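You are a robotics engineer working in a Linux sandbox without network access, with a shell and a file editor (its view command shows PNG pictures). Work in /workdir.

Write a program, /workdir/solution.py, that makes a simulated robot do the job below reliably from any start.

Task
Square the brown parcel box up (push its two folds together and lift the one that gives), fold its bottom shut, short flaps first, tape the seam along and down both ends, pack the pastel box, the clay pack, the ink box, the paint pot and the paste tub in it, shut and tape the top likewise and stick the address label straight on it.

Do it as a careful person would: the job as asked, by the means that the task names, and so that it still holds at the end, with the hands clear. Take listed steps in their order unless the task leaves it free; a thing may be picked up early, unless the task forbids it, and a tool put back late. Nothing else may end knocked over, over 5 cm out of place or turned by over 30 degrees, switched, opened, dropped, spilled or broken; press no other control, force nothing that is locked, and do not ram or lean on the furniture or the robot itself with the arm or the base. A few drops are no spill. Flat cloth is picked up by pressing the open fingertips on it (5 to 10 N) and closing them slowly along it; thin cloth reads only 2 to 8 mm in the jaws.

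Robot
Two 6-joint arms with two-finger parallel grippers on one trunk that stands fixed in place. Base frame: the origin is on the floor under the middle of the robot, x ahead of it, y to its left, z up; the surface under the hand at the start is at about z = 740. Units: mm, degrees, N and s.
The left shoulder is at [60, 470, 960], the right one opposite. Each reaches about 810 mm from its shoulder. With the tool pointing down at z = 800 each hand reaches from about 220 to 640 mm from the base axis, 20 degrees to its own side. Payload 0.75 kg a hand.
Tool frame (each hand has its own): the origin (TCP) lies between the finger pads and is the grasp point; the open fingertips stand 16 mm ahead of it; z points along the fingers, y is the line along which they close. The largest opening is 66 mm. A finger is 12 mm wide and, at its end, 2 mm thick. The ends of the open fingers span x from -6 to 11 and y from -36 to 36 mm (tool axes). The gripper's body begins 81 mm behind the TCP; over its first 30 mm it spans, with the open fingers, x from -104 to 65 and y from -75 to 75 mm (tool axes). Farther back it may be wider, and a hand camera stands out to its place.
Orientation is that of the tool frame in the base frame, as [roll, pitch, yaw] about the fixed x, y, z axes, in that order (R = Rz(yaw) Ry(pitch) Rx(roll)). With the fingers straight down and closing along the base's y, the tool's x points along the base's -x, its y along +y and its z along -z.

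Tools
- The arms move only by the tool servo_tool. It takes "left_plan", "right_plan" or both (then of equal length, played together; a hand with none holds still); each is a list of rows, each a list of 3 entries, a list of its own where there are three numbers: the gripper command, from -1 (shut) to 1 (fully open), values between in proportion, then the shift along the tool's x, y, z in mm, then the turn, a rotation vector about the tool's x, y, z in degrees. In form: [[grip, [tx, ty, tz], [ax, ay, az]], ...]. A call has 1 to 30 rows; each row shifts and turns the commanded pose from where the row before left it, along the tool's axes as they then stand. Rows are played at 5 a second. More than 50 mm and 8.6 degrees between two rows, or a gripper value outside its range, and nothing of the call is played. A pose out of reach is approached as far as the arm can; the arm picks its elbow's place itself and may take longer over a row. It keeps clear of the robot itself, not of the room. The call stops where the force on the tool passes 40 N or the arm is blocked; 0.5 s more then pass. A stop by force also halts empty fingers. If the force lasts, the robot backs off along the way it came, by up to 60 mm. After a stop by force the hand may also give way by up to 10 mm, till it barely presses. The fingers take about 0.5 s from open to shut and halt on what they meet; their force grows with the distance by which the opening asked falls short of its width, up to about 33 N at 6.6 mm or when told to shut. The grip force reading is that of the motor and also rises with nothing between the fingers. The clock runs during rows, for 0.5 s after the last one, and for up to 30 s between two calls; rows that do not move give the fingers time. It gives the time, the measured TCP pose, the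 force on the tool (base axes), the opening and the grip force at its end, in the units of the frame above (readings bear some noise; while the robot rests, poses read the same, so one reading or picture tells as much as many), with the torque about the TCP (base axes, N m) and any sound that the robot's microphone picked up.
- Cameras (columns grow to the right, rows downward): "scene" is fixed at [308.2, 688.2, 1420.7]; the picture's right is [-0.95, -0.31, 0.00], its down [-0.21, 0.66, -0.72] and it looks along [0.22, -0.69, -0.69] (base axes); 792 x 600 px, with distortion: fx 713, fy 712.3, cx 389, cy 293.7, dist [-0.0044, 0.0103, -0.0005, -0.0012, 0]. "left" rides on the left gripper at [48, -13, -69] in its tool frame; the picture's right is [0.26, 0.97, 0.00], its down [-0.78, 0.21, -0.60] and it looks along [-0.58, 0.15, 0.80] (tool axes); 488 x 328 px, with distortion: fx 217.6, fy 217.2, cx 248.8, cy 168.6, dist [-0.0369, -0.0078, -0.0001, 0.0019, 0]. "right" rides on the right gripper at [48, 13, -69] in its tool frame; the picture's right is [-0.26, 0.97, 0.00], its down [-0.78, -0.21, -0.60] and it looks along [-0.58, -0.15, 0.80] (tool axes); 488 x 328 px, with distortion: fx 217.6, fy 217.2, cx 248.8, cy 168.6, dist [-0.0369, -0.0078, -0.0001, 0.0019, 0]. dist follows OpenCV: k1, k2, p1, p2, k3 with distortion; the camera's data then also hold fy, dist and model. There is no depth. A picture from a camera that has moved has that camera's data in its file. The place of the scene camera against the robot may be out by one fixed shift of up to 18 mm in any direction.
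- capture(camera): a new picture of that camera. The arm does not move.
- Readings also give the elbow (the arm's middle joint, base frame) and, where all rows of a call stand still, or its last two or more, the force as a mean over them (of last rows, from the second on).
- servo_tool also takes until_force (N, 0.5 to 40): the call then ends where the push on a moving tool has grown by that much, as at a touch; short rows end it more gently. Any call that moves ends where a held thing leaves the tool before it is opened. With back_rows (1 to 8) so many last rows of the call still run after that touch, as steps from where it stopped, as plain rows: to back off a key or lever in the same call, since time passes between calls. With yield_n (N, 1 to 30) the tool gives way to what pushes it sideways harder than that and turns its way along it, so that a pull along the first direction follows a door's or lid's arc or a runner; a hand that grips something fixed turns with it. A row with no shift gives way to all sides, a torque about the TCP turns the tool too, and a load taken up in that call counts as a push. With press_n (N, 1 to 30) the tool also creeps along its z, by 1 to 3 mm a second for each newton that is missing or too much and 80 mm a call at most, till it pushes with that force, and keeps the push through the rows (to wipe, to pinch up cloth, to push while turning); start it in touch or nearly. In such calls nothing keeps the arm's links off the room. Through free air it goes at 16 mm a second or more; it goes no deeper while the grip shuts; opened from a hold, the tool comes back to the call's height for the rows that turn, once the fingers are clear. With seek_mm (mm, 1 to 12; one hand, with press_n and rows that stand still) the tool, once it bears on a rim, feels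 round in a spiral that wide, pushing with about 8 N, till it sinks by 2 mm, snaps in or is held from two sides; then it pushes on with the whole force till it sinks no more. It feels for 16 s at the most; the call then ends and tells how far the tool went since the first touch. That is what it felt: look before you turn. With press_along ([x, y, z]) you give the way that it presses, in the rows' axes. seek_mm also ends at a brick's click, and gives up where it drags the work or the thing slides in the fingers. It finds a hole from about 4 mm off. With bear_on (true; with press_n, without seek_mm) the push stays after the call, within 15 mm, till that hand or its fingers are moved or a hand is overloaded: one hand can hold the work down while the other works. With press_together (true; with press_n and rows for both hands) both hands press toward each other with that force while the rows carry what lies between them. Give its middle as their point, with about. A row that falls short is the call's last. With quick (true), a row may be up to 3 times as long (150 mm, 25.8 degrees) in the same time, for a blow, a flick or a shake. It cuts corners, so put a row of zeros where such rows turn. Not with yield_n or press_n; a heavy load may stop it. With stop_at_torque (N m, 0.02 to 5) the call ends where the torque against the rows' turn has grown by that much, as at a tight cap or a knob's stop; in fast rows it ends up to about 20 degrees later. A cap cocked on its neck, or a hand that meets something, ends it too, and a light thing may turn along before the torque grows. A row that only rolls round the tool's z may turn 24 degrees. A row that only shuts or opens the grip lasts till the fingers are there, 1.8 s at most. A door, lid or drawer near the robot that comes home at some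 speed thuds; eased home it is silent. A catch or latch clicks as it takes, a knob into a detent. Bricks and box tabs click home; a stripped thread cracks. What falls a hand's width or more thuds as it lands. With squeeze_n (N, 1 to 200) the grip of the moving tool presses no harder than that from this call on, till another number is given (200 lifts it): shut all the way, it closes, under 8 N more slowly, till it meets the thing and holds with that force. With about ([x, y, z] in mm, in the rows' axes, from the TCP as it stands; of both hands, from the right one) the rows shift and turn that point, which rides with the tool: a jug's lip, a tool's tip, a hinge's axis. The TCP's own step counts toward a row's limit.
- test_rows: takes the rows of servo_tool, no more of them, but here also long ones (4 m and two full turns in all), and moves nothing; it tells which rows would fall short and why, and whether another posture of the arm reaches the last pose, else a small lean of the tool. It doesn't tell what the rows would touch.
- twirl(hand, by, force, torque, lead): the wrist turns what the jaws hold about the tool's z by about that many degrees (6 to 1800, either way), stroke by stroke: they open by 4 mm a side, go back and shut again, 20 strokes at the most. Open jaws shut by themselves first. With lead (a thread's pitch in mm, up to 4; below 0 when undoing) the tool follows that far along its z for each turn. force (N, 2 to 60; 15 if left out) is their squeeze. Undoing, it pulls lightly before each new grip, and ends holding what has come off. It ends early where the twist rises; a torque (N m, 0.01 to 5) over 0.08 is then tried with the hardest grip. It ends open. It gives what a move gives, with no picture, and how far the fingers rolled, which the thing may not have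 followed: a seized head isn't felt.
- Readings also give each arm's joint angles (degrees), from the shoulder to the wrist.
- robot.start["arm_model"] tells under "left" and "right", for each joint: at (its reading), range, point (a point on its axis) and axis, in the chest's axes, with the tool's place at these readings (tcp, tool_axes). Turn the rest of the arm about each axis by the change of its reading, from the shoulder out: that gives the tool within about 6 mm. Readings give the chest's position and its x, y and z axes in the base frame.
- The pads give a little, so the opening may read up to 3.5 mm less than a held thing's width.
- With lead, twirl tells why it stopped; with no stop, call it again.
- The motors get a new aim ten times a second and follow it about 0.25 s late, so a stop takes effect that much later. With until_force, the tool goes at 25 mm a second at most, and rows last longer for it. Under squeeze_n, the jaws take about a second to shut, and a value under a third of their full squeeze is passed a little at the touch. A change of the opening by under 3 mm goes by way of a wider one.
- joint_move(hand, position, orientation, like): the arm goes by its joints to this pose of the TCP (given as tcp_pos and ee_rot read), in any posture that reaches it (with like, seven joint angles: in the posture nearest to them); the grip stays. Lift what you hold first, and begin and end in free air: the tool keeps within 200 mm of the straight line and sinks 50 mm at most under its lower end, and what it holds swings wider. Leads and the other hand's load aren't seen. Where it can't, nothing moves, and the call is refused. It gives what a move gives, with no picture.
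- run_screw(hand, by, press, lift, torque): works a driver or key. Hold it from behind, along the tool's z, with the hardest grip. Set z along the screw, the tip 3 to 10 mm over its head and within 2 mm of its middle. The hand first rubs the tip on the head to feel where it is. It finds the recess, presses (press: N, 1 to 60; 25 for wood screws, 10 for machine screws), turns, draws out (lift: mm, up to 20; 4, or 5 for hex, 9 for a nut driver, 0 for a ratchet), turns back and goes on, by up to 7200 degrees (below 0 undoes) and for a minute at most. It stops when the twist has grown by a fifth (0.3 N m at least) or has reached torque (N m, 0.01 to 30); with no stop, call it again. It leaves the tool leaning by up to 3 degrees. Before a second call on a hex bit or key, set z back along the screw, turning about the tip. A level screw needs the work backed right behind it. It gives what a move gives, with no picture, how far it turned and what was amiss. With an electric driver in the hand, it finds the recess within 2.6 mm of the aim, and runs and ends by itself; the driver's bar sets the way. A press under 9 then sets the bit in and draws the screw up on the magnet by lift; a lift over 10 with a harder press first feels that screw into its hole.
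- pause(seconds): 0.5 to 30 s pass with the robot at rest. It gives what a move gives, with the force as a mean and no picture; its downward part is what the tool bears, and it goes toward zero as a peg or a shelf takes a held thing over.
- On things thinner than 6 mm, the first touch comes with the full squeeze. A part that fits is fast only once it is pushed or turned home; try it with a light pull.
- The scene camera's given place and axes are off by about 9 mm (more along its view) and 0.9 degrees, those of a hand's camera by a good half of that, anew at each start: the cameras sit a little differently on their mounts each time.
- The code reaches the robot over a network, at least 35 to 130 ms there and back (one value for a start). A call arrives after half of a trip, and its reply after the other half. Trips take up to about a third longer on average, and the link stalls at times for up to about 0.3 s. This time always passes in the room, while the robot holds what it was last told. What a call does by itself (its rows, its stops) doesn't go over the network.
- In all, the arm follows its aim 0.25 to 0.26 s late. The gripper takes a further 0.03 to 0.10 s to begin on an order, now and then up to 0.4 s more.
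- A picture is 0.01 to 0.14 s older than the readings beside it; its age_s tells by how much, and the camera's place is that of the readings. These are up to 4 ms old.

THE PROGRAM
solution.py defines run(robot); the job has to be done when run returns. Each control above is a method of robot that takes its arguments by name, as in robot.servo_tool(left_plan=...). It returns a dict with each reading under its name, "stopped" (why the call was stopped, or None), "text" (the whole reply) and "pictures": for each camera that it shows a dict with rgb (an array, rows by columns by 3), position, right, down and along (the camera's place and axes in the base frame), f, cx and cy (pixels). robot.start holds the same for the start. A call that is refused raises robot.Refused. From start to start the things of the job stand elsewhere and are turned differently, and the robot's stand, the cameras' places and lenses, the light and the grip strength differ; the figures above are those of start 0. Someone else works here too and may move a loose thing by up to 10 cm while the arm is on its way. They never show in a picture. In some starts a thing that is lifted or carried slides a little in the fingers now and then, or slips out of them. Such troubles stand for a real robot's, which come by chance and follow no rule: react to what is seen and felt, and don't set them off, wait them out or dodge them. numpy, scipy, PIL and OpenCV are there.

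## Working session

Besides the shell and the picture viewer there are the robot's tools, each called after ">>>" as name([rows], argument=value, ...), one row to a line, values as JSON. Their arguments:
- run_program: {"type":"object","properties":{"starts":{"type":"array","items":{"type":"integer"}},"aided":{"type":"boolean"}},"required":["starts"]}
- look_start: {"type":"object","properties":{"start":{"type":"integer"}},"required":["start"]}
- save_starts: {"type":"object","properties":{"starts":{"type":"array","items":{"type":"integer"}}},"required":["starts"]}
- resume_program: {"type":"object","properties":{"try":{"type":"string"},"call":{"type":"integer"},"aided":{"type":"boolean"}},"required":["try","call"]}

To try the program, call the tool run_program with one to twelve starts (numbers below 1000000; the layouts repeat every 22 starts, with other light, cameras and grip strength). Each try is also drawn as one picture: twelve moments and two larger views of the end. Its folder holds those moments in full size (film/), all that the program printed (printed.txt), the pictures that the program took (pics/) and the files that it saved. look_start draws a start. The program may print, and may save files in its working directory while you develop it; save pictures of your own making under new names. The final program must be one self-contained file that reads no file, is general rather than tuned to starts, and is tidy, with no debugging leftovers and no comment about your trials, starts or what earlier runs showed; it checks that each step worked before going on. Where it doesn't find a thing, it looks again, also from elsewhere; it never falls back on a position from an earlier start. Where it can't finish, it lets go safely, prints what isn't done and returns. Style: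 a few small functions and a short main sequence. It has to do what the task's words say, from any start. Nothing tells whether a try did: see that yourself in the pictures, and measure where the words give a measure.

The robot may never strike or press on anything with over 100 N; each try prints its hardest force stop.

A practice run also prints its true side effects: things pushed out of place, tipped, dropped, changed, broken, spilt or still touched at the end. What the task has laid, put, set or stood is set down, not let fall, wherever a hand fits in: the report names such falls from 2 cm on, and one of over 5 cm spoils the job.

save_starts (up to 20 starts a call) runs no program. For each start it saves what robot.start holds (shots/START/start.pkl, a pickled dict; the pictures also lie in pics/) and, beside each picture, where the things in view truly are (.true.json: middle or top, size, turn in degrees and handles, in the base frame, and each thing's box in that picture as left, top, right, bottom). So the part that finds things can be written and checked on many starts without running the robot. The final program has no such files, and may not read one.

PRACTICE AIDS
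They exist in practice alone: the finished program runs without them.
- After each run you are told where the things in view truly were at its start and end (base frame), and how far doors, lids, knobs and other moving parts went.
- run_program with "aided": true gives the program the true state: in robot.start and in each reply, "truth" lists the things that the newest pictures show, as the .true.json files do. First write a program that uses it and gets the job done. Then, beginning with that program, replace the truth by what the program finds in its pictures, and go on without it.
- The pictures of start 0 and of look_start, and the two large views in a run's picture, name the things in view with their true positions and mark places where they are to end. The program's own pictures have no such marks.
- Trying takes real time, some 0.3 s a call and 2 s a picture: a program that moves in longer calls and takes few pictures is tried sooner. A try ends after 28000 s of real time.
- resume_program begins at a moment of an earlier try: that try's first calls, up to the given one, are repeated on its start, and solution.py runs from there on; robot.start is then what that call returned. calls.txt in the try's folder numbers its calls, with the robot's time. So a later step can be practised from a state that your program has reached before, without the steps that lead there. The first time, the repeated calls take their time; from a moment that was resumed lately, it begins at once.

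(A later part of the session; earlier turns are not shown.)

```bash
cd /workdir && cat src/f_tape.py src/z_main.py; cat dev.py e.py sl.sh
```

```text
# ---------------------------------------------------------------- folding the flaps

ASTRIDE = .5    # the opening at which the left fingers hold both long flaps


def on_flap(half, hinge, angle, r, off):
    """Distance from the box's middle, and height, of a point on the outer face of a flap folded in by angle."""
    return half - r * sin(angle) + (3.4 + off) * cos(angle), hinge + r * cos(angle) + (3.4 + off) * sin(angle) - 7


def fold_short_flaps(bot, top):
    """Crease both short flaps well past level; the left hand stays on the near one."""
    box = bot.box
    left, right = box.lean(-49, -8, -12), box.lean(22, -22, 90)

    def flaps(angle, force=0, r=56, off=0):
        u, z = on_flap(110, top - 8, angle, r, off)
        return {"left": tip(box(-u, -8, z), left, SHUT, force * box.R @ vec(cos(angle), .045, -sin(angle))),
                "right": tip(box(u, 4, z), right, SHUT, force * box.R @ vec(-cos(angle), -.045, -sin(angle)))}
    bot.go(left=tip(box(-160, -10, top + 131), left, SHUT), right=tip(box(138, 0, top + 106), right, SHUT))
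    bot.move(**flaps(0, off=18))
    bot.move(step=8, **together(flaps(0), *(flaps(angle, 3.5) for angle in (12, 35, 60, 85, 112 if top == BOTTOM else 106))))
    bot.move(right=[flaps(85, 2)["right"], flaps(60)["right"], tip(box(60, -12, top + 71), right)], left=flaps(103, 3.5, 46)["left"])


def fold_long_flaps(bot, top):
    """Fold the long flaps over the short ones, and end with the left fingers holding them down astride the seam."""
    box, hinge = bot.box, top - 4
    astride, left, right = box.lean(0, -3, 90), box.lean(-25, 15, 0), box.lean(15, -35, 90)

    def held_flap(angle, back=0, grip=None, push=None):
        T, z = box.R @ Rx(angle), vec(sin(68), 0, -cos(68))
        return To(box(-91, 80, hinge - 5) + T @ (vec(0, 1.7, 52) - back * z), T @ frame(z, x=-Z), grip, push)

    def right_flap(angle, force=0, u=10, off=0):
        v, z = on_flap(80, hinge, angle, 59 - 6 * sin(angle), off)
        return tip(box(u, -v, z), right, SHUT, force * box.R @ vec(0, cos(angle), -sin(angle)))

    def outer_pad(v, z, u=-40, push=None):
        return tip(box(u, v, z) - 25 * np.sign(left[:, 1] @ box.v) * left[:, 1], left, ASTRIDE, push)

    def left_flap(angle, force=0, off=0):
        return outer_pad(*on_flap(80, hinge, angle, 58, off), push=force * box.R @ vec(0, -cos(angle), -sin(angle)))
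    bot.move(right=tip(box(16, -14, hinge + 60), astride, OPEN))
    bot.settle("right")
    bot.move(step=8, right=[tip(box(u, -14, hinge + z), astride, push=-force * Z)
                            for u, z, force in ((15, 35, 0), (8, 15, 2), (4, -8, 3), (1, -28, 5))])
    start = bot.aim("left").p
    bot.move(left=[To(start + box.R @ vec(-45, 0, 45), push=NONE), To(start + box.R @ vec(-135, 0, 115))])
    bot.move(left=held_flap(0, 70, .6))
    bot.move(left=held_flap(0))
    pinch_flap(bot, "left")
    bot.move(swing=4, left=[held_flap(0, push=-5 * Z), *(held_flap(angle, push=-7 * Z - 2 * box.v) for angle in (25, 49))])
    bot.move(right=To(box(0, -14, hinge - 2), grip=-.9, push=NONE))
    bot.move(right=[To(), tip(box(0, -15, hinge + 15), astride), tip(box(10, -20, hinge + 105), astride)])
    bot.move(left=held_flap(54, push=-9 * Z), right=[tip(box(10, -110, hinge + 105), right, SHUT), right_flap(0, off=18)])
    stages = ((0, 0), (12, 4), (35, 4.5), (60, 4.5), (80, 4.5))
    bot.move(step=8, right=[*(right_flap(*stage) for stage in stages), right_flap(90, 6, 26, 2)],
             left=[To(push=-9 * Z - .7 * force * cos(angle) * box.v) for angle, force in stages])
    bot.move(left=held_flap(48, push=NONE))
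    bot.grip("left", -.5)
    bot.move(left=[held_flap(42, 50), To(box(-150, 60, hinge + 120)), outer_pad(75, hinge + 100, -50), left_flap(30, off=15)])
    bot.move(step=8, left=[left_flap(*stage) for stage in ((35, 0), (55, 3), (75, 4.5), (92, 6))])
    bot.move(left=tip(box(-40, 0, hinge - 4), box.lean(-25, 0, 0), push=-10 * Z))
    bot.move(right=[tip(box(50, -60, hinge + 70), right, push=NONE), tip(box(60, -130, hinge + 130), right)])


def find_seam(bot, top):
    """The left camera looks along the seam that its fingers hold shut; lengthwise that view counts for little."""
    found = bot.eyes.fit(bot.eyes.snap("left"), Model(on_table(*lid(top, 0)), None, .25, .3), [bot.box.pose], (8, 8, 3))
    if found is None:
        raise Trouble("the long flaps do not meet")
    seen = Place(*found)
    bot.box = Place(*seen(.7 * (seen.local(bot.box.origin)[0] - 3), 0, 0)[:2], seen.yaw)


# ---------------------------------------------------------------- taping

def gun_axes(swing):
    """The gun's axes in the tool's, its nose swung down between the fingers by so much."""
    return np.array([[cos(swing), 0, sin(swing)], [0, -1, 0], [sin(swing), 0, -cos(swing)]])


ROLLER = vec(194, -29, 10.5)     # from the grip on the gun's handle to its roller


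def gun_handle(gun):
    """Where the lying gun is gripped, and at which heading: its own, as far as the wrist can turn."""
    p = gun(-46, -17, 0)
    return Place(*p[:2], min(gun.yaw, heading(p - SHOULDER["right"]) - 9))


def take_gun(bot):
    """Lift the lying gun by its handle, so that it comes to hang with its roller down."""
    find_gun(bot)
    handle = gun_handle(bot.gun)
    bot.go(right=To(handle(-25, 0, 195), handle.R @ gun_axes(15), OPEN))
    bot.move(right=To(handle(-15, 0, 135), handle.R @ gun_axes(-5)))
    bot.settle("right")
    found = bot.eyes.fit(bot.eyes.snap("right"), GUN, [bot.gun.pose], (5, 5, 2.5), 8)
    if found is None:
        raise Trouble("the tape gun is no longer where it was")
    bot.gun = Place(*found)
    handle = gun_handle(bot.gun)
    bot.move(step=12, right=[To(handle(-5, 0, 85), handle.R @ gun_axes(5)), To(handle(0, 0, 24))])
    bot.settle("right")
    bot.grip("right", SHUT)
    if not 17 < bot.width("right") < 27:
        raise Trouble("the fingers missed the gun's handle")
    bot.put_down["right"] = partial(return_gun, bot)
    bot.move(step=15, squeeze=14, right=[To(handle(120 - 120 * cos(a), 0, 24 + 200 * sin(a))) for a in (15, 30, 45, 60, 70)])
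    bot.move(squeeze=200, right=[To(), To(), To(handle(30, 0, 280)), To(R=handle.R @ gun_axes(25))])


def return_gun(bot):
    handle, bot.put_down["right"] = gun_handle(bot.gun), partial(return_gun, bot)
    bot.go(right=To(handle(12, 0, 264), handle.R @ gun_axes(15)))
    bot.move(right=To(handle(22, 0, 159)))
    bot.arm["right"].hold()
    bot.move(step=10, squeeze=200, right=[To(handle(192 - 200 * cos(a), 0, 27 + 200 * sin(a))) for a in (30, 20, 10, 0)])
    bot.grip("right", OPEN)
    del bot.put_down["right"]
    bot.move(right=[To(handle(-23, 0, 90)), To(handle(-38, 0, 225))])


class Roller:
    """The gun in the right hand, steered by its roller: u along the seam, z over the flaps, and its backward lean."""

    def __init__(self, bot, top):
        self.bot, self.top, self.lead = bot, top, NONE
        self.sits(49, 0, 0)

    def sits(self, swing, along, aside):
        self.seat, self.axes, self.arm = vec(swing, along, aside), gun_axes(swing), ROLLER + (along, 0, aside)
        self.bot.arm["right"].hold(self.axes @ self.arm, 2.2, self.axes @ vec(90, 10, 0))

    def at(self):
        p, R = self.bot.pose("right")
        return self.bot.box.local(p + R @ self.axes @ self.arm) - self.top * Z

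    def to(self, u, z, lean, push=NONE, v=0):
        box = self.bot.box
        R = box.R @ Ry(-lean) @ ON_END
        return To(box(*self.lead + (u, v, self.top + z)) - R @ self.arm, R @ self.axes, None, box.R @ push)

    def roll(self, u, z, lean, push=NONE, step=6, **left):
        """Go on under a push, which takes the place of u or z but not beyond them, and make up for the lag across it."""
        free, goal, at = push == 0, vec(u, 0, z), self.at()
        goal, self.lead = np.where((goal - at) * push > 0, at, goal), self.lead * free
        self.bot.move(step=step, swing=3, right=self.to(goal[0], goal[2], lean, push), **left)
        self.lead = np.clip(self.lead + (goal - self.at()) * free * (.3, .6, .6), -20, 20)


def lay_gun_aside(bot, roller):
    """Lift the roller clear of the box and put the gun back."""
    u, _, z = roller.at()
    u, roller.lead = u + 40 * np.sign(u) * (z < 5), NONE
    bot.move(step=15, right=[roller.to(u, z + 10, 26 * (u < -100)), roller.to(u, 45, 5, v=-30)])
    bot.move(right=roller.to(0, 70, 0, v=-150))
    return_gun(bot)


def hold_of_gun(bot, roller):
    """Measure how the gun sits in the fingers, from the tape on its roller."""
    p, R = bot.pose("right")

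    def tape(swing, along, aside):
        span = np.vstack([drum(28, -24, 24), cuboid(1, 1, -24, 24, -50, 55)]) + ROLLER + (along, 0, aside)
        return [p + span @ (R @ gun_axes(swing)).T]
    found = bot.eyes.fit(bot.eyes.snap("left"), Model(tape, "orange", .2, .3), [roller.seat], (5, 7, 4), 5)
    if found is None:
        raise Trouble("I cannot see the tape on the gun's roller")
    roller.sits(*found)


def up_the_far_end(bot, roller):
    """Stick the tape's end low on the far wall, which tells where the box ends, and roll up over the edge."""
    roller.roll(140, -46, -6, step=15)
    roller.roll(125, -46, -6)
    roller.roll(116, -46, -6, left=To(push=2 * bot.box.u - 12 * Z))
    roller.lead, bot.heard = roller.lead - 4 * Y, ""
    for z in (-46, -46, -34, -22, -12):
        roller.roll(92, z, -6, -3.5 * X, step=4)
    if "rip" not in bot.heard:
        raise Trouble("the tape does not catch on the box")
    bot.box, bot.heard = Place(*bot.box(roller.at()[0] - 107, 0, 0)[:2], bot.box.yaw), ""
    roller.roll(107, -3, -6, -3.5 * X, step=4)
    bot.move(step=4, right=[roller.to(103, 0, -6), roller.to(98, 24, -6)])
    roller.lead = vec(0, 2, 0)
    bot.move(step=4, right=[roller.to(94, 11, -6), roller.to(87, 10, -5, -3 * Z)], left=To(push=-12 * Z))


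def on_the_flaps(roller, u, lean):
    """Roll on along the seam. Gives the roller's height."""
    roller.roll(u, 9, lean, -7 * Z)
    at = roller.at()
    if at[2] < -3 or at[0] > u + 35:
        raise Trouble("the roller does not run on the flaps")
    return at[2]


def along_the_seam(bot, roller):
    """Roll along the seam and off the near edge, the left hand stepping aside half way. Gives the roller's height."""
    box, top = bot.box, roller.top
    roller.lead = vec(0, 4, 0)
    for u, lean in ((80, -3), (62, 1), (42, 3)):
        on_the_flaps(roller, u, lean)
    aside = box.lean(-10, 40, -100)
    bot.move(left=[To(box(-60, 0, top + 54), push=NONE), tip(box(-30, 50, top + 39), aside, 0)])
    bot.move(step=10, left=[tip(box(-30, 48, top + 8), aside), tip(box(-30, 48, top + 3), aside, push=-10 * Z)])
    level = np.median([on_the_flaps(roller, u, 8) for u in (10, -20, -50, -78, -98)])
    bot.move(step=4, right=[roller.to(-112, level, 10, -6 * Z), roller.to(-126, level - 4, 12, -2 * Z)])
    return level


def down_the_near_end(bot, roller, level):
    """Lean the gun back, so that its blade is clear, and roll down the near wall."""
    roller.lead = NONE
    bot.move(step=5, swing=4, right=[roller.to(-134, level - 8, 16), roller.to(-135, level - 16, 60)])
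    for _ in range(2):
        roller.roll(-135, level - 26, 67)
    roller.roll(-124, level - 26, 67, left=To(push=-10 * Z - 2 * bot.box.u))
    for z in (32, 30, 42, 54):
        roller.roll(-105, level - z, 67, 3.5 * X, step=4)


def cut_off(bot, roller, level):
    """Tip the blade into the tape and take the gun away; tells whether the tape snapped."""
    bot.heard = ""
    for lean in (57, 50, 44, 38, 32, 26):
        roller.roll(-102, level - 52, lean, 3 * X)
        if "snap" in bot.heard and lean < 50:
            break
    roller.lead = NONE
    bot.move(step=8, right=[roller.to(-148, level - 48, lean), roller.to(-175, -25, 26)], left=To(push=-10 * Z))
    bot.move(right=[roller.to(-180, 45, 5, v=-30), roller.to(0, 70, 0, v=-150)],
             left=[To(bot.box(-30, 70, roller.top + 40), push=NONE), To(vec(330, 280, 1000))])
    return "snap" in bot.heard


def run_tape(bot, top):
    """One strip up the far end, along the seam and down the near end."""
    roller = Roller(bot, top)
    bot.go(right=roller.to(160, 66, -2, v=-60))
    bot.put_down["right"] = partial(lay_gun_aside, bot, roller)
    for _ in range(2):
        roller.roll(140, 24, 0, step=30)
        hold_of_gun(bot, roller)
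    up_the_far_end(bot, roller)
    level = along_the_seam(bot, roller)
    torn = "snap" in bot.heard
    down_the_near_end(bot, roller, level)
    cut = cut_off(bot, roller, level)
    return_gun(bot)
    if torn or not cut:
        raise Trouble("the tape did not sound like one piece")


def tape_shows(bot, top):
    """Whether tape is seen all along the seam and down both ends: it is yellower than the card beside it."""
    def yellower(view, u, z):
        _, green, blue = view.colours([box(u, v, z) for v in (-52, -9, 9, 52)]).T
        return (green - blue)[1:3].min() - np.fmin(*(green - blue)[::3])
    box = bot.box
    bot.go(**{hand: viewpoint(hand, box(side * 230, -side * 90, top + 130), box(side * 110, 0, top), box.yaw + 60 + side * 90)
              for hand, side in SIDE.items()})
    bot.rest()
    ends = {side: bot.eyes.snap(hand) for hand, side in SIDE.items()}
    seam = [np.fmax.reduce([yellower(view, u, top) for view in (*bot.views, *ends.values())]) for u in range(-100, 101, 20)]
    walls = [yellower(view, side * 114, top - 28) for side, view in ends.items()]
    bot.note("tape", np.round(seam + walls, 2) * 100, [[z for z in range(8, 90, 4) if yellower(view, side * 114, top - z) > .08][-1:] for side, view in ends.items()])
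    return not any(value < .15 for value in seam) and not any(value < .08 for value in walls)


def hold_seam(bot, top):
    """Put the left fingers back astride the seam."""
    box, R = bot.box, bot.box.lean(-25, 0, 0)
    bot.go(left=tip(box(-50, 0, top + 90), R, OPEN))
    bot.move(step=10, left=[tip(box(-40, 0, top + 5), R), tip(box(-40, 0, top - 6), R, ASTRIDE, -10 * Z)])


def tape_seam(bot, top, model):
    """Tape the seam that the left hand holds shut, and go over it again if need be."""
    for tries_left in (3, 2, 1, 0):
        if not any(attempt(bot, take_gun, hands=["right"]) for _ in range(4)):
            raise Trouble("I cannot get hold of the tape gun")
        went_well = attempt(bot, run_tape, top, hands=["right"])
        if bot.aim("left").grip == ASTRIDE:
            continue
        if not went_well:
            let_go(bot, ["left"])
        find_box(bot, model, top)
        if (went_well or not tries_left) and tape_shows(bot, top):
            return
        if tries_left:
            hold_seam(bot, top)
    raise Trouble("the tape does not stick from end to end")


def fold_flaps(bot, top):
    fold_short_flaps(bot, top)
    fold_long_flaps(bot, top)
    find_seam(bot, top)


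def fold_bottom(bot):
    """fold the bottom shut"""
    fold_flaps(bot, BOTTOM)


def tape_bottom(bot):
    """tape the bottom"""
    tape_seam(bot, BOTTOM, UPTURNED_BOX)


def fold_top(bot):
    """fold the top shut"""
    fold_flaps(bot, TOP)


def tape_top(bot):
    """tape the top"""
    tape_seam(bot, TOP, PARCEL)


# ---------------------------------------------------------------- the job

STEPS = (survey, make_room, open_up, stand_on_end, square_up, fold_bottom, tape_bottom, turn_over,
         pack, to_shutting, fold_top, tape_top, label)


def run(robot):
    bot = Worker(robot)
    for done, step in enumerate(STEPS):
        try:
            step(bot)
        except (Trouble, robot.Refused) as trouble:
            let_go(bot, HANDS)
            print(f"Stopped: {trouble}. Not done: " + "; ".join(left.__doc__ for left in STEPS[done:]))
            return
    print("The parcel is packed, taped and labelled.")
"""Development harness: logging against the truth, collision warnings, snapshots, watchdog."""
import sys,glob,pickle,signal,time,re,copy,os,traceback,builtins,warnings,types
warnings.simplefilter('ignore')
import numpy as np,cv2
cv2.setNumThreads(1)
import ctypes
if not os.environ.get('NOMALLOC'): _c=ctypes.CDLL('libc.so.6');_c.mallopt(-3,1<<25);_c.mallopt(-1,1<<27)
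np.set_printoptions(precision=1,suppress=True,linewidth=220)
SRC=''.join(open(f).read() for f in sorted(glob.glob('/workdir/src/*.py')))
import linecache
linecache.cache['build']=(len(SRC),None,SRC.splitlines(True),'build')
B=types.ModuleType('build');sys.modules['build']=B;exec(compile(SRC,'build','exec'),B.__dict__)
vec,Z=B.vec,B.Z
LOG=[None]
def log(*a):
    s=re.sub(r'\[ +','[',re.sub(r'  +',' ',' '.join(map(str,a)))).replace(',','')
    if LOG[0]: LOG[0].write(s+'\n');LOG[0].flush()
    elif 'WARN' in s or 'EXC' in s: builtins.print(s)
def I(v): return np.round(v).astype(int)
def where():
    f=sys._getframe(2);o=[]
    while f:
        if f.f_code.co_filename=='build' and 'self' not in f.f_code.co_varnames and not f.f_code.co_name.startswith('<'): o.append(f'{f.f_code.co_name}:{f.f_lineno-f.f_code.co_firstlineno}')
        f=f.f_back
    return o[0] if o else '?'
def balls(h,p,R,g):
    q=B.inverse(h,p,R);el,w=B.links(h,q)[:2];o=16.5*(g+1);s=B.SIDE[h]
    A=[(0,k*(o+d),z,r) for k in(-1,1) for d,z,r in((1,10,6),(3,-4,9),(6,-20,14),(9,-42,22))]
    A+=[(0,y,-85,21) for y in(-60,-30,0,30,60)]+[(48,13*s,-69,16),(-10,0,-115,28),(-50,0,-118,22),(-82,0,-115,29),(0,0,-150,32),(0,0,-200,32)]
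    A=np.array(A,float);P=np.c_[p+A[:,:3]@R.T,A[:,3]]
    return np.r_[P,[[*(w+(el-w)*t),30] for t in np.arange(.12,1.01,.11)]],q
import itertools
SG=np.array(list(itertools.product((-1,1),repeat=6)))
def ghost(h,p,q):
    J=B.jacobian(h,q,p);J=np.vstack([np.degrees(J[:3])/1000,J[3:]]);tau=np.radians(B.joint_lead(h,q,1)-B.joint_lead(h,q,0))*B.STIFFNESS
    return min(999,np.linalg.norm((np.linalg.pinv(J.T)@(tau*SG).T)[:3],axis=0).max())
def gap(A,C): return (np.linalg.norm(A[:,None,:3]-C[None,:,:3],axis=2)-A[:,None,3]-C[None,:,3]).min()
class Proxy:
    def __init__(s,robot,n=0): s.r,s.n,s.T,s.new,s.start,s.pic,s.k=robot,n,{},{},robot.start,None,0;s.Refused=robot.Refused;s.note(robot.start)
    def note(s,r):
        s.new={t['name'].replace('brown parcel ',''):t for t in r.get('truth',[])};s.T.update(s.new)
        for l in r.get('text','').split('\n'):
            if ('heard' in l or 'short by' in l) and LOG[0]: log(f'  #{s.n}',l)
    def __getattr__(s,k):
        def call(**kw):
            r=getattr(s.r,k)(**kw);s.n+=1;s.note(r)
            if k=='capture': s.pic=r['pictures'][kw['camera']]
            return r
        return call
    def state(s):
        T=s.new;o=''
        if 'box' in T: b=T['box'];o+=f' | box{I(b["centre"])} y{b["yaw"]:.0f} t{b["tilt"]}'
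        for k,t in sorted(T.items()):
            if k.startswith('box ') and 'now' in t and k!='box back wall' and abs(t['now'])>2.5 and not(k=='box right wall' and 'box left wall' in T): o+=' '+''.join(w[0] for w in k.split()[1:3])+f'{t["now"]:.0f}'
        return o
class Dry:
    class Refused(Exception): pass
    def __init__(s,n): s.start={k:v for k,v in pickle.load(open(f'/workdir/shots/{n}/start.pkl','rb')).items()};s.bot=None;s.rows=0
    def reply(s):
        r=dict(s.start,stopped=None,text='heard: rip')
        for h,a in s.bot.arm.items():
            r[h+'_tcp_pos']=list(a.aim.p);r[h+'_ee_rot']=list(B.Rotation.from_matrix(a.aim.R).as_euler('xyz',degrees=True));r[h+'_width']=max(3,33*(a.aim.grip+1))
        return r
    def servo_tool(s,squeeze_n=0,**k): s.rows+=max(map(len,k.values()))+2.5;return s.reply()
    def pause(s,**k): return s.reply()
    def capture(s,camera): return s.start
OBST={'h':None}
play0=B.Arms.play
def play(self,points,*more):
    w=where();worst={};now={h:self.aim(h) for h in B.HANDS};last={};free=sys._getframe(2).f_code.co_name=='go'
    for k in range(len(next(iter(points.values())))):
        now.update({h:p[k] for h,p in points.items()});A={h:balls(h,t.p,B.within_reach(h,t.p,t.R),t.grip) for h,t in now.items()};c={'arms':gap(A['left'][0],A['right'][0])-12}
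        for h in points:
            P,q=A[h];m=np.minimum(q-B.LOWEST,B.HIGHEST-q);c[f'{h} J{m.argmin()+1}']=m.min()-2;c[h+' table']=(P[8:,2]-P[8:,3]).min()-743;c[h+' reach']=594-B.stretch(h,now[h].p,now[h].R)
            if not LOG[0]: c[h+' ghost']=(42 if self.arm[h].weight else 63)-ghost(h,now[h].p,q)
            if h in last: c[h+' fast']=22-np.abs(q-last[h]).max()
            last[h]=q;N=P[P[:,0]-P[:,3]<175]
            if len(N): c[h+' stand']=(N[:,2]-N[:,3]).min()-840
            if free and OBST['h'] and self.box is not None:
                c[h+' box']=(np.linalg.norm(np.maximum(np.abs(self.box.local(P[:,:3]))-(114,84,OBST['h']),0),axis=1)-P[:,3]).min()-10
        for key,v in c.items():
            if v<worst.get(key,(0,))[0]: worst[key]=(v,k)
    if worst: log(f'  WARN {w}',{k:(round(float(v[0])),v[1]) for k,v in worst.items()})
    try: play0(self,points,*more)
    except B.Trouble:
        log('  TEXT',[(k,v) for k,v in self.reply.items() if 'angles' in k]);raise
    finally:
        o=f'#{self.robot.n} {w} t{self.reply["clock"]:.0f}'
        for h in points: o+=f' {h[0]}:{I(self.fingertip(h))} e{I(self.pose(h)[0]-self.aim(h).p)} F{I(self.reply[h+"_contact_force"])} w{self.width(h):.0f}'
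        g=self.robot.new.get('red tape gun');ro=getattr(self,'roller',None)
        if g and ro is not None and self.arm['right'].weight: o=re.sub(r' r:.*? F',' F',o)+f' RO{I(ro.at())} ld{I(ro.lead)} gun{I(self.box.local(vec(*g["centre"]))-ro.top*Z)} foot{g["foot_top_z"][0]-740-ro.top:.0f} t{g["tilt"]}';log(o)
        else: log(o+self.robot.state())
    for hook in HOOKS: hook(self,w)
HOOKS=[]
B.Arms.play=play
def over(v,model,x,col=(0,255,0),im=None):
    im=v.rgb.copy() if im is None else im;G=model.groups(*x[:-6]);W=B.outline(v,G,x[-6:])
    if len(W):
        for a,b in np.clip(v.pixels(W@v.local(np.vstack(G),x[-6:])),-2000,2000): cv2.line(im,tuple((a*16).astype(int)),tuple(((a*3+b*2)*3.2).astype(int)),col,1,cv2.LINE_AA,4)
    return im
def name_of(m): return next((k for k,v in vars(B).items() if v is m),None) or next((g.name.replace(" ","_") for g in B.GOODS if g.model is m),m.colour or 'model')
def truth_of(name,T):
    try:
        if name in('FLAT_BOX','LYING_BOX'): b=T['box'];return vec(*b['centre'][:2],b['yaw']+90,*([wall(T)]*(name!='FLAT_BOX')))
        if name=='GUN': b=T['red tape gun'];return vec(*b['centre'][:2],b['yaw'])
        if name in('LABEL','STUCK_LABEL'): b=T['address label'];return vec(*b['centre'][:2],b['yaw']+90)
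        for g in B.GOODS:
            if g.name.replace(" ","_")==name: return vec(*T[g.name]['centre'][:2],T[g.name]['yaw'])
        b=T['box'];yaw=(b['yaw']+128)%180-128;a=wall(T);S=B.Rz(yaw);k=1 if (vec(*b['centre'])-vec(*T['box inside']['top']))@S[:,1]>0 else -1
        c=vec(*b['centre'])-k*S@vec(81.7*B.cos(a),81.7*B.sin(a),0);return vec(*c[:2],yaw,a)
    except Exception as e: return None
def wall(T): return T['box left wall']['now'] if 'box left wall' in T else T['box right wall']['now'] if 'box right wall' in T else 180-T['box back wall']['now']
snap0,fit0=B.Eyes.snap,B.Eyes.fit
def snap(self,camera,cover=True):
    v=snap0(self,camera,cover);r=self.arms.robot;v.n=r.n;v.T={**r.T};v.fresh=dict(r.new)
    if LOG[0]:
        pic=dict(r.pic);pic['rgb']=cv2.imencode('.jpg',np.asarray(pic['rgb'])[:,:,::-1],[cv2.IMWRITE_JPEG_QUALITY,97,cv2.IMWRITE_JPEG_SAMPLING_FACTOR,cv2.IMWRITE_JPEG_SAMPLING_FACTOR_444])[1]
        pickle.dump(dict(cam=camera,pic=pic,r={k:x for k,x in self.arms.reply.items() if k!='pictures'},T=v.T,state=self.state,cov=self.cov,where=where(),box=self.arms.box),open(f'ov/{r.n:03d}.pkl','wb'))
    return v
def fit(self,view,model,guesses=None,doubt=None,least=12):
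    t0=time.time();self.last=None;x=fit0(self,view,model,guesses,doubt,least);m=self.last;name=name_of(model);t=truth_of(name,view.T)
    if m is None: log(f'  fit {name} #{view.n} no guess');return x
    k=len(m.x)-6;e=None if t is None or not k else B.wrap(m.x[:k][:len(t)]-t[:k])
    log(f'  fit {name} #{view.n} {view.camera} {"ok" if x is not None else "NO"} q{m.quality:.2f} n{m.seen} s{m.score:.0f} x{m.x[:k]} err{e} {time.time()-t0:.1f}s')
    cv2.imwrite(f'ov/{view.n:03d}_{name}.jpg',over(view,model,m.x,(0,255,0) if x is not None else(255,0,255))[:,:,::-1]);return x
B.print=lambda *a:(log('  PRINT',*a),builtins.print(*a))
B.Worker.note=lambda s,*a:log('  NOTE',*a)
R0=B.Roller.__init__
def R1(s,bot,*a): R0(s,bot,*a);bot.roller=s
B.Roller.__init__=R1
def make(upto=None,resume=None,limit=1800,extra=None,only=None):
    def run(robot):
        def alarm(*a): raise SystemError('watchdog')
        signal.signal(signal.SIGALRM,alarm);signal.alarm(limit);t0=time.time()
        dry=isinstance(robot,Dry)
        if not dry: LOG[0]=open('log.txt','w');os.makedirs('ov',exist_ok=True);B.Eyes.snap,B.Eyes.fit=snap,fit
        proxy=Proxy(robot);names=[s.__name__ for s in B.STEPS];first=0
        if resume and not dry:
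            proxy.n,proxy.T,state=pickle.load(open(f'/workdir/runs/{resume[0]}/{resume[1]}.pkl','rb'));bot=B.Worker(proxy);eyes=state.pop('eyes');bot.__dict__.update(state);bot.eyes.state,bot.eyes.cov=eyes;first=names.index(resume[1]) if resume[1] in names else 0;[setattr(a,'sag',getattr(a,'sag',np.zeros(6))) for a in bot.arm.values()]
        else: bot=B.Worker(proxy)
        if dry: robot.bot=bot
        step=None
        try:
            for step in only or B.STEPS[first:names.index(upto)+1 if upto else None]:
                log(f'== {step.__name__} #{proxy.n} real {time.time()-t0:.0f}')
                OBST['h']=HEIGHTS.get(step.__name__)
                if not dry: pickle.dump((proxy.n,proxy.T,{**{k:v for k,v in vars(bot).items() if k not in('robot','eyes','reply','roller','views')},'reply':{k:v for k,v in bot.reply.items() if k!='pictures'},'eyes':(bot.eyes.state,bot.eyes.cov)}),open(f'{step.__name__}.pkl','wb'))
                step(bot)
            if extra: extra(bot)
            builtins.print('DONE',f'{time.time()-t0:.0f}s');log('== done',bot.eyes.state[:12],bot.eyes.state[15:27])
        except Exception as e:
            tb=[f'{x.name}:{x.lineno}' for x in traceback.extract_tb(e.__traceback__)[1:9]]
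            log('EXC',repr(e)[:200],tb);dry or builtins.print('EXC',step and step.__name__,repr(e)[:120])
            if not dry and not isinstance(e,SystemError): proxy.capture(camera='scene')
        signal.alarm(0)
    return run
HEIGHTS={'square_up':252,'fold_bottom':252,'tape_bottom':176,'turn_over':176,'pack':172,'to_shutting':172,'fold_top':172,'tape_top':95,'label':95}
def sub(f,a,b,n=None):
    f=f if '/' in f or f.endswith('.py') else next(__import__('glob').iglob(f'/workdir/src/{f}_*.py'))
    s=open(f).read();assert a in s,(f,a);open(f,'w').write(s.replace(a,b))
def cut(f,a,z,b):
    """replace from a up to (not including) z"""
    f=f if '/' in f or f.endswith('.py') else next(__import__('glob').iglob(f'/workdir/src/{f}_*.py'))
    s=open(f).read();i=s.index(a);j=s.index(z,i+1) if z else len(s);open(f,'w').write(s[:i]+b+s[j:])
#!/bin/bash
# sl.sh run from-pattern [to-pattern]: short log
sed -n "/$2/,/${3:-NEVER}/p" runs/$1/log.txt | sed 's/| box/|/; s/ t90//' | sed "${X:-s/ [a-z][a-z]-\?[0-9]\+//g}" | cut -c1-${W:-150}
```

```bash
cd /workdir && cat src/c_models.py src/d_look.py src/g_pack.py src/h_label.py
```

```text
# ---------------------------------------------------------------- the things

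def cuboid(length, width, low, high, x=0, y=0):
    return np.array([(x + i * length / 2, y + j * width / 2, z) for i in (-1, 1) for j in (-1, 1) for z in (low, high)])


def drum(diameter, low, high, x=0, y=0):
    return np.array([(x + diameter / 2 * cos(a), y + diameter / 2 * sin(a), z)
                     for a in range(0, 360, 24) for z in (low, high)])


def on_table(*groups):
    return lambda *pose: Place(*pose).carry(groups)


def flat_lines(short=123, long=126, hinge=42, long_hinge=46, left=111, crease=-50, right=-270, rise=0):
    """Edges and creases of the flat box, from the middle of its lower long wall."""
    lines = [((-long, left, 6), (long, left, 6)), ((-long, right, 9), (long, right, 9)),
             ((-long, crease, 12 + rise), (long, crease, 12 + rise))]
    lines += [((side * x, left, 7), (side * x, crease, 12 + rise)) for side in (-1, 1) for x in (short, hinge)]
    return lines + [((side * x, crease, 12 + rise), (side * x, right, 11)) for side in (-1, 1) for x in (long, long_hinge)]


FLAT_BOX = Model(on_table(*flat_lines()), None, .25, .38)

ON_END = np.array([-Z, X, -Y]).T    # turns the lying box so that its bottom flaps point up


def tube(angle, low=-126, high=126):
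    """Walls and creases of the box about its middle, its walls meeting at this angle."""
    corners = [(i * 111.7 + k * 81.7 * cos(angle), k * 81.7 * sin(angle)) for i, k in ((1, 1), (-1, 1), (-1, -1), (1, -1))]
    groups = []
    for a, b, end in zip(corners, corners[1:] + corners[:1], (126, 122.5) * 2):
        groups.append([(*a, max(low, -end)), (*b, max(low, -end)), (*b, min(high, end)), (*a, min(high, end))])
        groups += [[(*a, z), (*b, z)] for z in (80 - end, end - 80) if low + 10 < z < high - 10]
    return [np.array(group) for group in groups]


def lying_middle(angle):
    return vec(0, -81.7 * cos(angle), 1.7 + 81.7 * sin(angle))


def lying(x, y, yaw, angle):
    return Place(x, y, yaw).carry([group @ ON_END + lying_middle(angle) for group in tube(angle)])


def standing(x, y, yaw, angle):
    return Place(x, y, yaw).carry([group + 126 * Z for group in tube(angle)])


def lid(z, *seams):
    """The shut flaps, and lines along them."""
    return [cuboid(226, 166, z, z)[[0, 2, 6, 4]], *([(-113, v, z), (113, v, z)] for v in seams)]


BOTTOM, TOP = 176, 95       # heights of the shut flaps: standing on its open top, and shut all round
LYING_BOX = Model(lying, None, .25, .38)
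STANDING_BOX = Model(standing, None, .25, .38)
UPTURNED_BOX = Model(on_table(*(126 * Z - group for group in tube(90, -48)), *lid(BOTTOM, -24, 24)), None, .25, .38)
OPEN_BOX = Model(on_table(*(group + 48 * Z for group in tube(90, -48))), None, .25, .38)
PARCEL = Model(on_table(*(group + 48 * Z for group in tube(90, -48, 46)), *lid(TOP, -24, 24)), None, .25, .38)

TRAY = 6    # height of the tray's floor
Good = namedtuple("Good", "name size model symmetry depth spot tool")


def good(name, colour, size, lid, depth, spot, tool):
    """Depth of the grip, spot in the box, and the tool's heading and pitch there."""
    shape = drum(size[0], TRAY + size[2] - lid, TRAY + size[2]) if lid else cuboid(*size[:2], TRAY, TRAY + size[2])
    symmetry = 15 if lid else 90 if size[0] == size[1] else 180
    return Good(name, size, Model(on_table(shape), colour, .2, .38), symmetry, depth, spot, tool)


GOODS = (good("pastel box", "purple", (100, 52, 22), 0, 12, (-16, -13), (133, 20)),
         good("clay pack", "green", (85, 40, 28), 0, 14, (59, 31), (-137, 28)),
         good("ink box", "dark", (42, 42, 55), 0, 16, (73, -44), (136, 36)),
         good("paint pot", "red", (40, 40, 46), 12, 16, (-74, 47), (-46, 36)),
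         good("paste tub", "yellow", (46, 46, 36), 12, 14, (-74, -43), (44, 33)))

LABEL = Model(on_table(cuboid(114, 76, 75, 75.2)), "white", .2, .45)
STUCK_LABEL = Model(on_table(cuboid(114, 76, TOP, TOP + .2)), "white", .2, .45)
GUN = Model(on_table(drum(72, 55.8, 56, 37, 10.3), cuboid(127, 20.5, 16.5, 41.5, -87.5, -17)), "red", .2, .45)


# ---------------------------------------------------------------- looking

class Worker(Arms):
    """The arms, the eyes and what is known of the job."""

    def __init__(self, robot):
        super().__init__(robot)
        self.box = self.angle = self.gun = self.skew = self.aside = None
        self.views, self.put_down = [], {}

    def note(self, *what):
        pass


def release(bot, hand):
    bot.grip(hand, min(OPEN, bot.width(hand) / 33 - .4))
    bot.move(step=12, **{hand: To(bot.aim(hand).p - 30 * bot.aim(hand).R[:, 2], push=NONE)})


def let_go(bot, hands):
    """Put down what the hands hold, open them and lift them clear."""
    for hand in sorted(hands, reverse=True):
        for _ in range(4):
            with suppress(Trouble, bot.robot.Refused):
                bot.put_down.get(hand, partial(release, bot, hand))()
                bot.put_down.pop(hand, None)
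                bot.rise(hand, 285)
                break


def attempt(bot, act, *args, hands=HANDS):
    """Tells whether an act went through. If not, the hands have let go, ready for another look."""
    try:
        act(bot, *args)
    except Trouble as trouble:
        print(f"Letting go to look again: {trouble}.")
        let_go(bot, hands)
        if bot.put_down:
            raise
        return False
    return True


def park(hand):
    return To(vec(320, -SIDE[hand] * 330, 1040), DOWN, OPEN)


def viewpoint(hand, eye, target, top):
    """The way point that puts the camera at eye, aimed at the target, with about this heading at the picture's top."""
    side = SIDE[hand]
    camera = frame(vec(-.58, -.15 * side, .8), x=vec(-.26 * side, .97, 0))
    for spot in np.linspace(eye, vec(380, -side * 200, 1030), 8):
        for roll in sorted(range(-180, 180, 10), key=abs):
            R = frame(target - spot, y=-vec(cos(top), sin(top), 0)) @ Rz(roll) @ Rx(-10) @ camera.T
            p = spot - R @ vec(48, 13 * side, -69)
            if margin(hand, p, R) > 12:
                return To(p, R, OPEN)
    raise Trouble(f"the {hand} camera cannot look at {np.round(target)}")


def look(bot, target, **spots):
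    """Pictures of the target from spots given as x, y, z from it and the heading at the picture's top."""
    bot.go(**{hand: viewpoint(hand, target + spot[:3], target, spot[3]) for hand, spot in spots.items()})
    bot.rest()
    return [bot.eyes.snap(hand) for hand in spots]


def find(bot, name, model, guesses, doubt, target, rounds, agree=2):
    """Look from one round of spots after the other, and ever wider, until enough pictures agree on where the thing is."""
    bot.views = []
    for spots in rounds:
        wide = bot.views and not callable(guesses)
        bot.views = look(bot, target, **spots) + bot.views
        found = bot.eyes.locate(bot.views, model, guesses, doubt, agree)
        if found is None and wide:
            found = bot.eyes.locate(bot.views, model, around(guesses), doubt, agree + 1)
        if found is not None:
            return found
    raise Trouble(f"I cannot find the {name}")


def around(guesses):
    """Guesses for a thing that has been pushed away from where it was."""
    steps = [(x, y, yaw) for x in range(-90, 91, 45) for y in range(-90, 91, 45) for yaw in (-12, 0, 12)]
    return [(*np.add(guess[:3], step), *guess[3:]) for guess in guesses[len(guesses) // 2:][:1] for step in steps]


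def both(x, y, z, top):
    """A spot for the left camera and its mirror image for the right one."""
    return {"left": (x, y, z, top), "right": (x, -y, z, -top)}


FROM_ABOVE = (both(-30, 150, 330, -20), both(-110, 190, 290, -90), both(30, 140, 290, -50))
FROM_BESIDE = (both(-70, 220, 240, -70), both(10, 210, 260, -90), both(-120, 170, 260, -55))


def find_flat_box(bot, target):
    guesses = [(target[0], target[1] + y, yaw) for y in (20, 110) for yaw in range(-42, 43, 12)]
    bot.box = Place(*find(bot, "flat box", FLAT_BOX, guesses, (35, 35, 5), target, FROM_ABOVE))


def find_tube(bot, model, angles):
    """Look again for the opened box, which should lie or stand about where it was left."""
    target, rounds = (bot.box(0, -60, 40), FROM_ABOVE) if model is LYING_BOX else (bot.box(0, 0, 160), FROM_BESIDE)
    guesses = [(*bot.box.pose, angle) for angle in angles]
    *pose, bot.angle = find(bot, "opened box", model, guesses, (16, 16, 5, 4), target, rounds)
    bot.box = Place(*pose)


def find_box(bot, model, height):
    """Look again for the squared box."""
    bot.box = Place(*find(bot, "box", model, [bot.box.pose], (16, 16, 5), bot.box(0, 0, height - 30), FROM_BESIDE))


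def find_gun(bot):
    target = vec(500, -400, 770) if bot.gun is None else bot.gun(0, 0, 30)
    rounds = [{"right": spot} for spot in ((-40, 0, 290, 0), (-100, 60, 300, -30), (-20, -60, 280, 40))]

    def guesses(view):
        return [(*(hub - Rz(yaw)[:2, :2] @ (37, 10)), yaw)
                for hub in view.blobs("red", TABLE + 56, target, 230) for yaw in range(-45, 46, 15)]
    bot.gun = Place(*find(bot, "tape gun", GUN, guesses, (10, 10, 6), target, rounds, 1))


def survey(bot):
    """find the box and the tape gun"""
    unlearnt = [hand for hand in HANDS if not bot.eyes.learn_mount(hand)]
    bot.go(left=park("left"), right=park("right"))
    find_gun(bot)
    target = vec(455, -100, TABLE)
    views = []
    for spots in FROM_ABOVE[1:]:
        views += look(bot, target, **spots)
        unlearnt = [hand for hand in unlearnt if not bot.eyes.learn_mount(hand)]
    find_flat_box(bot, target)
    for view in views:
        bot.eyes.fit(view, FLAT_BOX)
    bot.box = Place(*bot.eyes.state[36:])


# ---------------------------------------------------------------- moving the box

PACKING, SHUTTING = Place(382, 26, -25), Place(403, -62, -31)


def between_hands(place, u, z, roll, pitch=40, off=0, force=0):
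    """The open left fingers and the shut right ones on opposite long walls; the left ones steer the box's roll."""
    left = place.R @ frame(vec(0, -cos(pitch), -sin(pitch)), x=Z) @ Rz(roll)
    right = Rz(-8) @ frame(vec(0, cos(35), -sin(35)), x=Z)
    return {"left": tip(place(u, 83.4 + off + 6 * sin(pitch), z), left, OPEN, force * (Z / 16 - place.v)),
            "right": tip(place(u, -86.4 - off, z), right, SHUT, force * (Z / 16 + place.v))}


def clasp(bot, u, z, roll, force):
    box = bot.box
    bot.go(**between_hands(box, u, 190, roll, 35, off=45))
    bot.move(**between_hands(box, u, z, roll, off=15))
    bot.settle(*HANDS)
    bot.move(step=5, **together(between_hands(box, u, z, roll), between_hands(box, u, z, roll, force=force)))


def unclasp(bot, place, u, z, model=OPEN_BOX, height=BOTTOM):
    bot.move(step=8, **between_hands(place, u, z, 180, off=25))
    bot.move(**between_hands(place, u, 220, 180, 32, off=70))
    bot.box = place
    find_box(bot, model, height)


def slide_box(bot, goal, *looks):
    for _ in range(3):
        if bot.box.near(goal.pose, 14, 5):
            return
        clasp(bot, -15, 55, 180, 6)
        bot.move(step=10, **between_hands(goal, -15, 55, 180, force=6))
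        unclasp(bot, goal, -15, 55, *looks)
    raise Trouble("the box does not slide")


def turn_over(bot):
    """turn the box over"""
    air = Place(425, -25, -28)
    clasp(bot, -35, 100, 0, 8)
    bot.move(step=15, swing=4, **together(between_hands(bot.box, -35, 160, 0, force=8), between_hands(air, 0, 175, 0, 0, force=8)))
    bot.move(swing=7.6, **together(*(between_hands(air, 0, 175, roll, 0, force=8) for roll in range(15, 181, 15))))
    bot.move(step=15, swing=4, **between_hands(PACKING, 35, 125, 180, force=8))
    bot.move(step=8, **between_hands(PACKING, 35, 61, 180, force=8))
    unclasp(bot, PACKING, 35, 61)
    slide_box(bot, PACKING)


# ---------------------------------------------------------------- packing

UPRIGHT = np.diag([1., -1, -1])
OVER_TRAY = vec(510, 305, TABLE + 30)
OVER_GOODS = ((-50, 0, 290, 10), (0, 80, 240, 25), (-100, -20, 245, 25), (30, -20, 280, 15))
BULK = np.array([(0, -60, -85), (0, 60, -85), (-82, 0, -115), (-40, 0, -118), (0, 0, -150), (0, 0, -200), (0, 0, -20)])


def colour_spots(view, good):
    return view.blobs(good.model.colour, good.model.groups(0, 0, 0)[0][:, 2].mean(), OVER_TRAY, 280)


def find_good(bot, good, first):
    """Look over the tray, and then straight at what seems to be the good, until two pictures agree."""
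    def guesses(view):
        return [(*spot, yaw) for spot in colour_spots(view, good) for yaw in range(0, good.symmetry, 15)]
    target, bot.views = OVER_TRAY, []
    for k in range(first, first + 8):
        bot.views = look(bot, target, left=OVER_GOODS[k % 4]) + bot.views[:3]
        found = bot.eyes.locate(bot.views, good.model, guesses, (12, 12, 6))
        if found is not None:
            return Place(*found)
        glimpse = bot.eyes.locate(bot.views[:1], good.model, guesses, (12, 12, 6), 1, 6)
        if glimpse is not None:
            target = vec(glimpse[0], max(glimpse[1], 250), OVER_TRAY[2])
        elif k % 4 == 3:
            target = OVER_TRAY + vec(90, 0, 0) * (-1) ** (first + k // 4)
    raise Trouble(f"I cannot find the {good.name}")


def grip_on(good, place, R):
    return place(0, 0, TRAY + good.size[2] - good.depth) - 14 * R[:, 2]


def choose_grip(good, place, others, box):
    """The tool axes that reach the good with least roll, clear of the others and the box, and turn least on the way."""
    options, packed = [], inverse("left", *over_spot(box, good, 1, 60)[:2])[5]
    for k in range(0, 360, good.symmetry):
        for roll in range(-30, 31, 6):
            R = Rz(place.yaw + k) @ Rx(roll) @ Ry(good.tool[1]) @ UPRIGHT
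            p = grip_on(good, place, R)
            if min(margin("left", p, R), margin("left", p - 80 * R[:, 2], R), margin("left", p + 100 * Z, R)) > 6:
                parts = p + np.array([(52, -13, -60), (0, 36, 10), (0, -36, 10)]) @ R.T
                room = min([max(np.hypot(*(part - top)[:2]) - 35, part[2] - top[2]) for part in parts for top in others] + [20])
                bulk = box.local(p + np.vstack([BULK, BULK - 80 * Z]) @ R.T)
                gap = np.linalg.norm(np.maximum(np.abs(bulk) - (114, 84, BOTTOM), 0), axis=1).min() - 28
                options.append((abs(roll) + abs(inverse("left", p, R)[5] - packed) / 30 - room - 1.5 * min(gap, 25), R))
    if not options:
        raise Trouble(f"the {good.name} is out of reach")
    return min(options, key=lambda option: option[0])[1]


def pick_good(bot, good, others, first_look):
    """Grip a good after a close last look, and lift it."""
    place = find_good(bot, good, first_look)
    tops = [vec(*spot, TABLE + TRAY + other.size[2]) for other in others for view in bot.views for spot in colour_spots(view, other)[:1]]
    R = choose_grip(good, place, tops, bot.box)
    p = grip_on(good, place, R) - 80 * R[:, 2]
    bot.go(left=To(p + 90 * Z, eased("left", p + 90 * Z, R), OPEN))
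    bot.move(left=To(p, R))
    bot.settle("left")
    for back in (45, 0):
        found = bot.eyes.fit(bot.eyes.snap("left"), good.model, [place.pose], (6, 6, 3), 8)
        if found is None:
            raise Trouble(f"the {good.name} is no longer where it was")
        place, R = Place(*found), Rz(found[2] - place.yaw) @ R
        bot.move(step=12, left=To(grip_on(good, place, R) - back * R[:, 2], R))
    bot.settle("left")
    bot.grip("left", SHUT)
    check_hold(bot, good)
    bot.put_down["left"] = partial(put_back, bot, bot.aim("left"))
    bot.move(left=To(bot.aim("left").p + 40 * Z))
    bot.rise("left", 260)
    check_hold(bot, good)


def put_back(bot, grip):
    """Set what the left hand still holds down where it was gripped."""
    if bot.width("left") > 10:
        above = vec(*grip.p[:2], TABLE + 260)
        bot.rise("left", 260)
        bot.go(left=To(above, eased("left", above, grip.R)))
        bot.move(step=15, left=[To(grip.p + 40 * Z, grip.R), grip])
    release(bot, "left")


def check_hold(bot, good):
    if not -6 < bot.width("left") - good.size[1] < 4:
        raise Trouble(f"the {good.name} is not in the fingers")


def over_spot(box, good, share, z):
    """The way point that holds a good z over the box's floor, and this share of the way from the middle to its spot."""
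    R = box.R @ Rz(good.tool[0]) @ Ry(good.tool[1]) @ UPRIGHT
    p = box(share * good.spot[0], share * good.spot[1], 6 + z + good.size[2] - good.depth) - 14 * R[:, 2]
    return To(p, within_reach("left", p, R, 9))


WAY_IN = ((.45, 188), (.5, 140), (.72, 100), (.9, 60), (.97, 32))


def watch_box(bot):
    """The right camera checks that the box still stands where it is thought to."""
    found = bot.eyes.fit(bot.eyes.snap("right"), OPEN_BOX, [bot.box.pose], (12, 12, 4))
    if found is None or not bot.box.near(found, 14, 5):
        raise Trouble("the box is no longer where it was")


def put_in(bot, good):
    """Lower a good onto its spot; if it meets something on the way, try again a little to either side."""
    way = [over_spot(bot.box, good, *at) for at in WAY_IN]
    high = way[0].p + vec(-10, 30, 45)
    high = To(high, within_reach("left", high, way[0].R, 9))
    bot.go(left=high)
    bot.move(left=way[0])
    bot.settle("left")
    bot.move(step=15, left=way[1:])
    bot.settle("left")
    for share in (1, 1.1, .9):
        bot.move(step=6, left=[over_spot(bot.box, good, share, z) for z in (30, 0)])
        if (bot.pose("left")[0] - bot.aim("left").p)[2] < 11:
            break
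    else:
        raise Trouble(f"the {good.name} does not reach the floor of the box")
    check_hold(bot, good)
    del bot.put_down["left"]
    bot.grip("left", min(1, (good.size[1] + 12) / 33 - 1))
    bot.move(step=15, left=[*way[::-1], high])


def pack_good(bot, good, others, first_look):
    pick_good(bot, good, others, first_look)
    watch_box(bot)
    put_in(bot, good)


def stand_by(bot):
    bot.go(right=viewpoint("right", bot.box(0, 0, 370) + vec(-40, -310, 0), bot.box(0, 0, 120), 80))


def pack(bot):
    """pack the goods"""
    stand_by(bot)
    for k, good in enumerate(GOODS):
        for tries in range(5):
            if attempt(bot, pack_good, good, GOODS[k + 1:], tries, hands=["left"]):
                break
            find_box(bot, OPEN_BOX, BOTTOM)
            stand_by(bot)
        else:
            raise Trouble(f"I cannot get the {good.name} into the box")


def to_shutting(bot):
    """slide the packed box to where both hands can shut it"""
    find_box(bot, OPEN_BOX, BOTTOM)
    slide_box(bot, SHUTTING)


# ---------------------------------------------------------------- the label

LABELLING = Place(390, 42, -7)      # where the parcel is out of the way of the peeling hand
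PEELING = ((-117, 0, 125), (-102, 0, 90), (-58, 0, 85), (-72, 0, 90), (-107, 0, 106), (-160, 0, 150), (-175, 0, 215))


def find_label(bot):
    target = vec(670, -230, TABLE + 75)

    def guesses(view):
        return [(*spot, yaw) for spot in view.blobs("white", target[2], target, 230) for yaw in range(-45, 46, 15)]
    rounds = [{"right": spot} for spot in ((-110, 10, 230, -15), (-130, 70, 200, -30), (-60, -70, 220, -15), (-140, 0, 190, -25))]
    return Place(*find(bot, "label", LABEL, guesses, (12, 12, 6), target, rounds))


def level_grip(yaw, pitch=25):
    return Rz(yaw) @ frame(vec(cos(pitch), 0, -sin(pitch)), y=-Z)


def label_skew(label):
    """The angle between hand and label at which the wrist can follow the peeling."""
    return max(range(-32, 1, 2), key=lambda skew: skew / 20 + min(7, *(
        margin("right", label(*point), level_grip(label.yaw + skew)) for point in PEELING)))


def take_label(bot):
    """Pinch the label's free end and peel it off the feeder."""
    label = find_label(bot)
    bot.skew = label_skew(label)
    bot.go(right=To(label(-150, 0, 220), level_grip(label.yaw + bot.skew), .1))
    bot.move(right=To(label(*PEELING[0])))
    found = bot.eyes.fit(bot.eyes.snap("right"), LABEL)
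    if found is None:
        raise Trouble("the label is no longer where it was")
    path = [To(Place(*found)(*point), level_grip(found[2] + bot.skew)) for point in PEELING]
    for point in path[1:3]:
        bot.move(step=10, right=point)
        bot.settle("right")
    bot.grip("right", SHUT)
    bot.move(step=6, right=path[3:5])
    bot.move(step=15, right=path[5:])


def label_in_hand(bot, view):
    """The heading of the label that droops from the right fingers, and how far left of them it sits; or None."""
    p = bot.pose("right")[0]

    def sheet(yaw, aside, along, droop, roll):
        points = [(along + s * cos(25 + droop * s / 114), aside + side * 38, -s * sin(25 + droop * s / 114))
                  for s in range(0, 115, 38) for side in (-1, 1)]
        return [p + np.array(points) @ (Rz(yaw) @ Rx(roll)).T]
    found = bot.eyes.fit(view, Model(sheet, "white", .2, .42), [(bot.box.yaw, 0, 0, 12, 0)], (6, 6, 5, 4, 1.5))
    return None if found is None else found[:2]


def bring_label(bot):
    """Take the label and hold it over the lid, and see how it has to be turned to lie straight."""
    take_label(bot)
    bot.go(right=To(bot.box(-33, -39, TOP + 100), level_grip(bot.box.yaw + bot.skew)))
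    for spot in ((20, 60, 190, -70), (60, 100, 170, -90), (-10, 110, 200, -60)):
        seen = label_in_hand(bot, look(bot, bot.box(20, -39, TOP + 70), left=spot)[0])
        if seen is not None:
            askew = seen[0] - bot.box.yaw
            bot.skew, bot.aside = bot.skew - askew + np.clip(askew, -2, 2), seen[1]
            return
    raise Trouble("the label is not in the fingers")


def stick_label(bot):
    """Let the far end of the label down on the lid, and dab it on with the left hand from there to the near end."""
    box, v, skew = bot.box, -39, bot.skew
    finger = box.lean(-20, 38, 60)

    def hand(u, z):
        return To(box(u, v - bot.aside, TOP + z), level_grip(box.yaw + skew))

    def dab(u, aside=0):
        return [tip(box(u, v + aside, TOP + z), finger, SHUT, -4 * Z * (z < 0)) for z in (18, -2, -2, 18)]
    bot.move(step=10, right=hand(-33, 85))
    bot.settle("right")
    bot.go(left=tip(box(20, 50, TOP + 90), finger, SHUT))
    bot.move(step=5, right=[hand(-35, 60), hand(-46, 40)])
    bot.move(left=dab(42)[0])
    bot.move(step=6, left=dab(42)[:2])
    bot.move(step=5, right=hand(-54, 16))
    bot.move(step=8, left=dab(42)[3:] + dab(5)[:2])
    bot.grip("right", -.6)
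    bot.move(step=5, right=[hand(-70, 20), hand(-86, 32)])
    bot.move(right=[hand(-86, 70), To(box(-70, v - 140, TOP + 140), level_grip(box.yaw + skew, 50))])
    spots = ((-18, 0), (-42, 0), (-42, 24), (0, 24), (42, 24), (42, -24), (0, -24), (-42, -24))
    bot.move(step=8, left=dab(5)[3:] + [point for spot in spots for point in dab(*spot)])
    bot.move(left=To(box(-20, 110, TOP + 130)))


def label(bot):
    """stick the label on straight"""
    slide_box(bot, LABELLING, PARCEL, TOP)
    bot.go(left=park("left"))
    if not any(attempt(bot, bring_label) for _ in range(3)):
        raise Trouble("I cannot get hold of the label")
    stick_label(bot)
    find_box(bot, PARCEL, TOP)
    bot.go(left=park("left"), right=park("right"))
    found = bot.eyes.locate(bot.views, STUCK_LABEL, [(*bot.box(0, -39, 0)[:2], bot.box.yaw)], (10, 10, 5), 1, 8)
    if found is None or abs(found[2] - bot.box.yaw) > 6:
        raise Trouble("the label does not lie straight on the lid")
```

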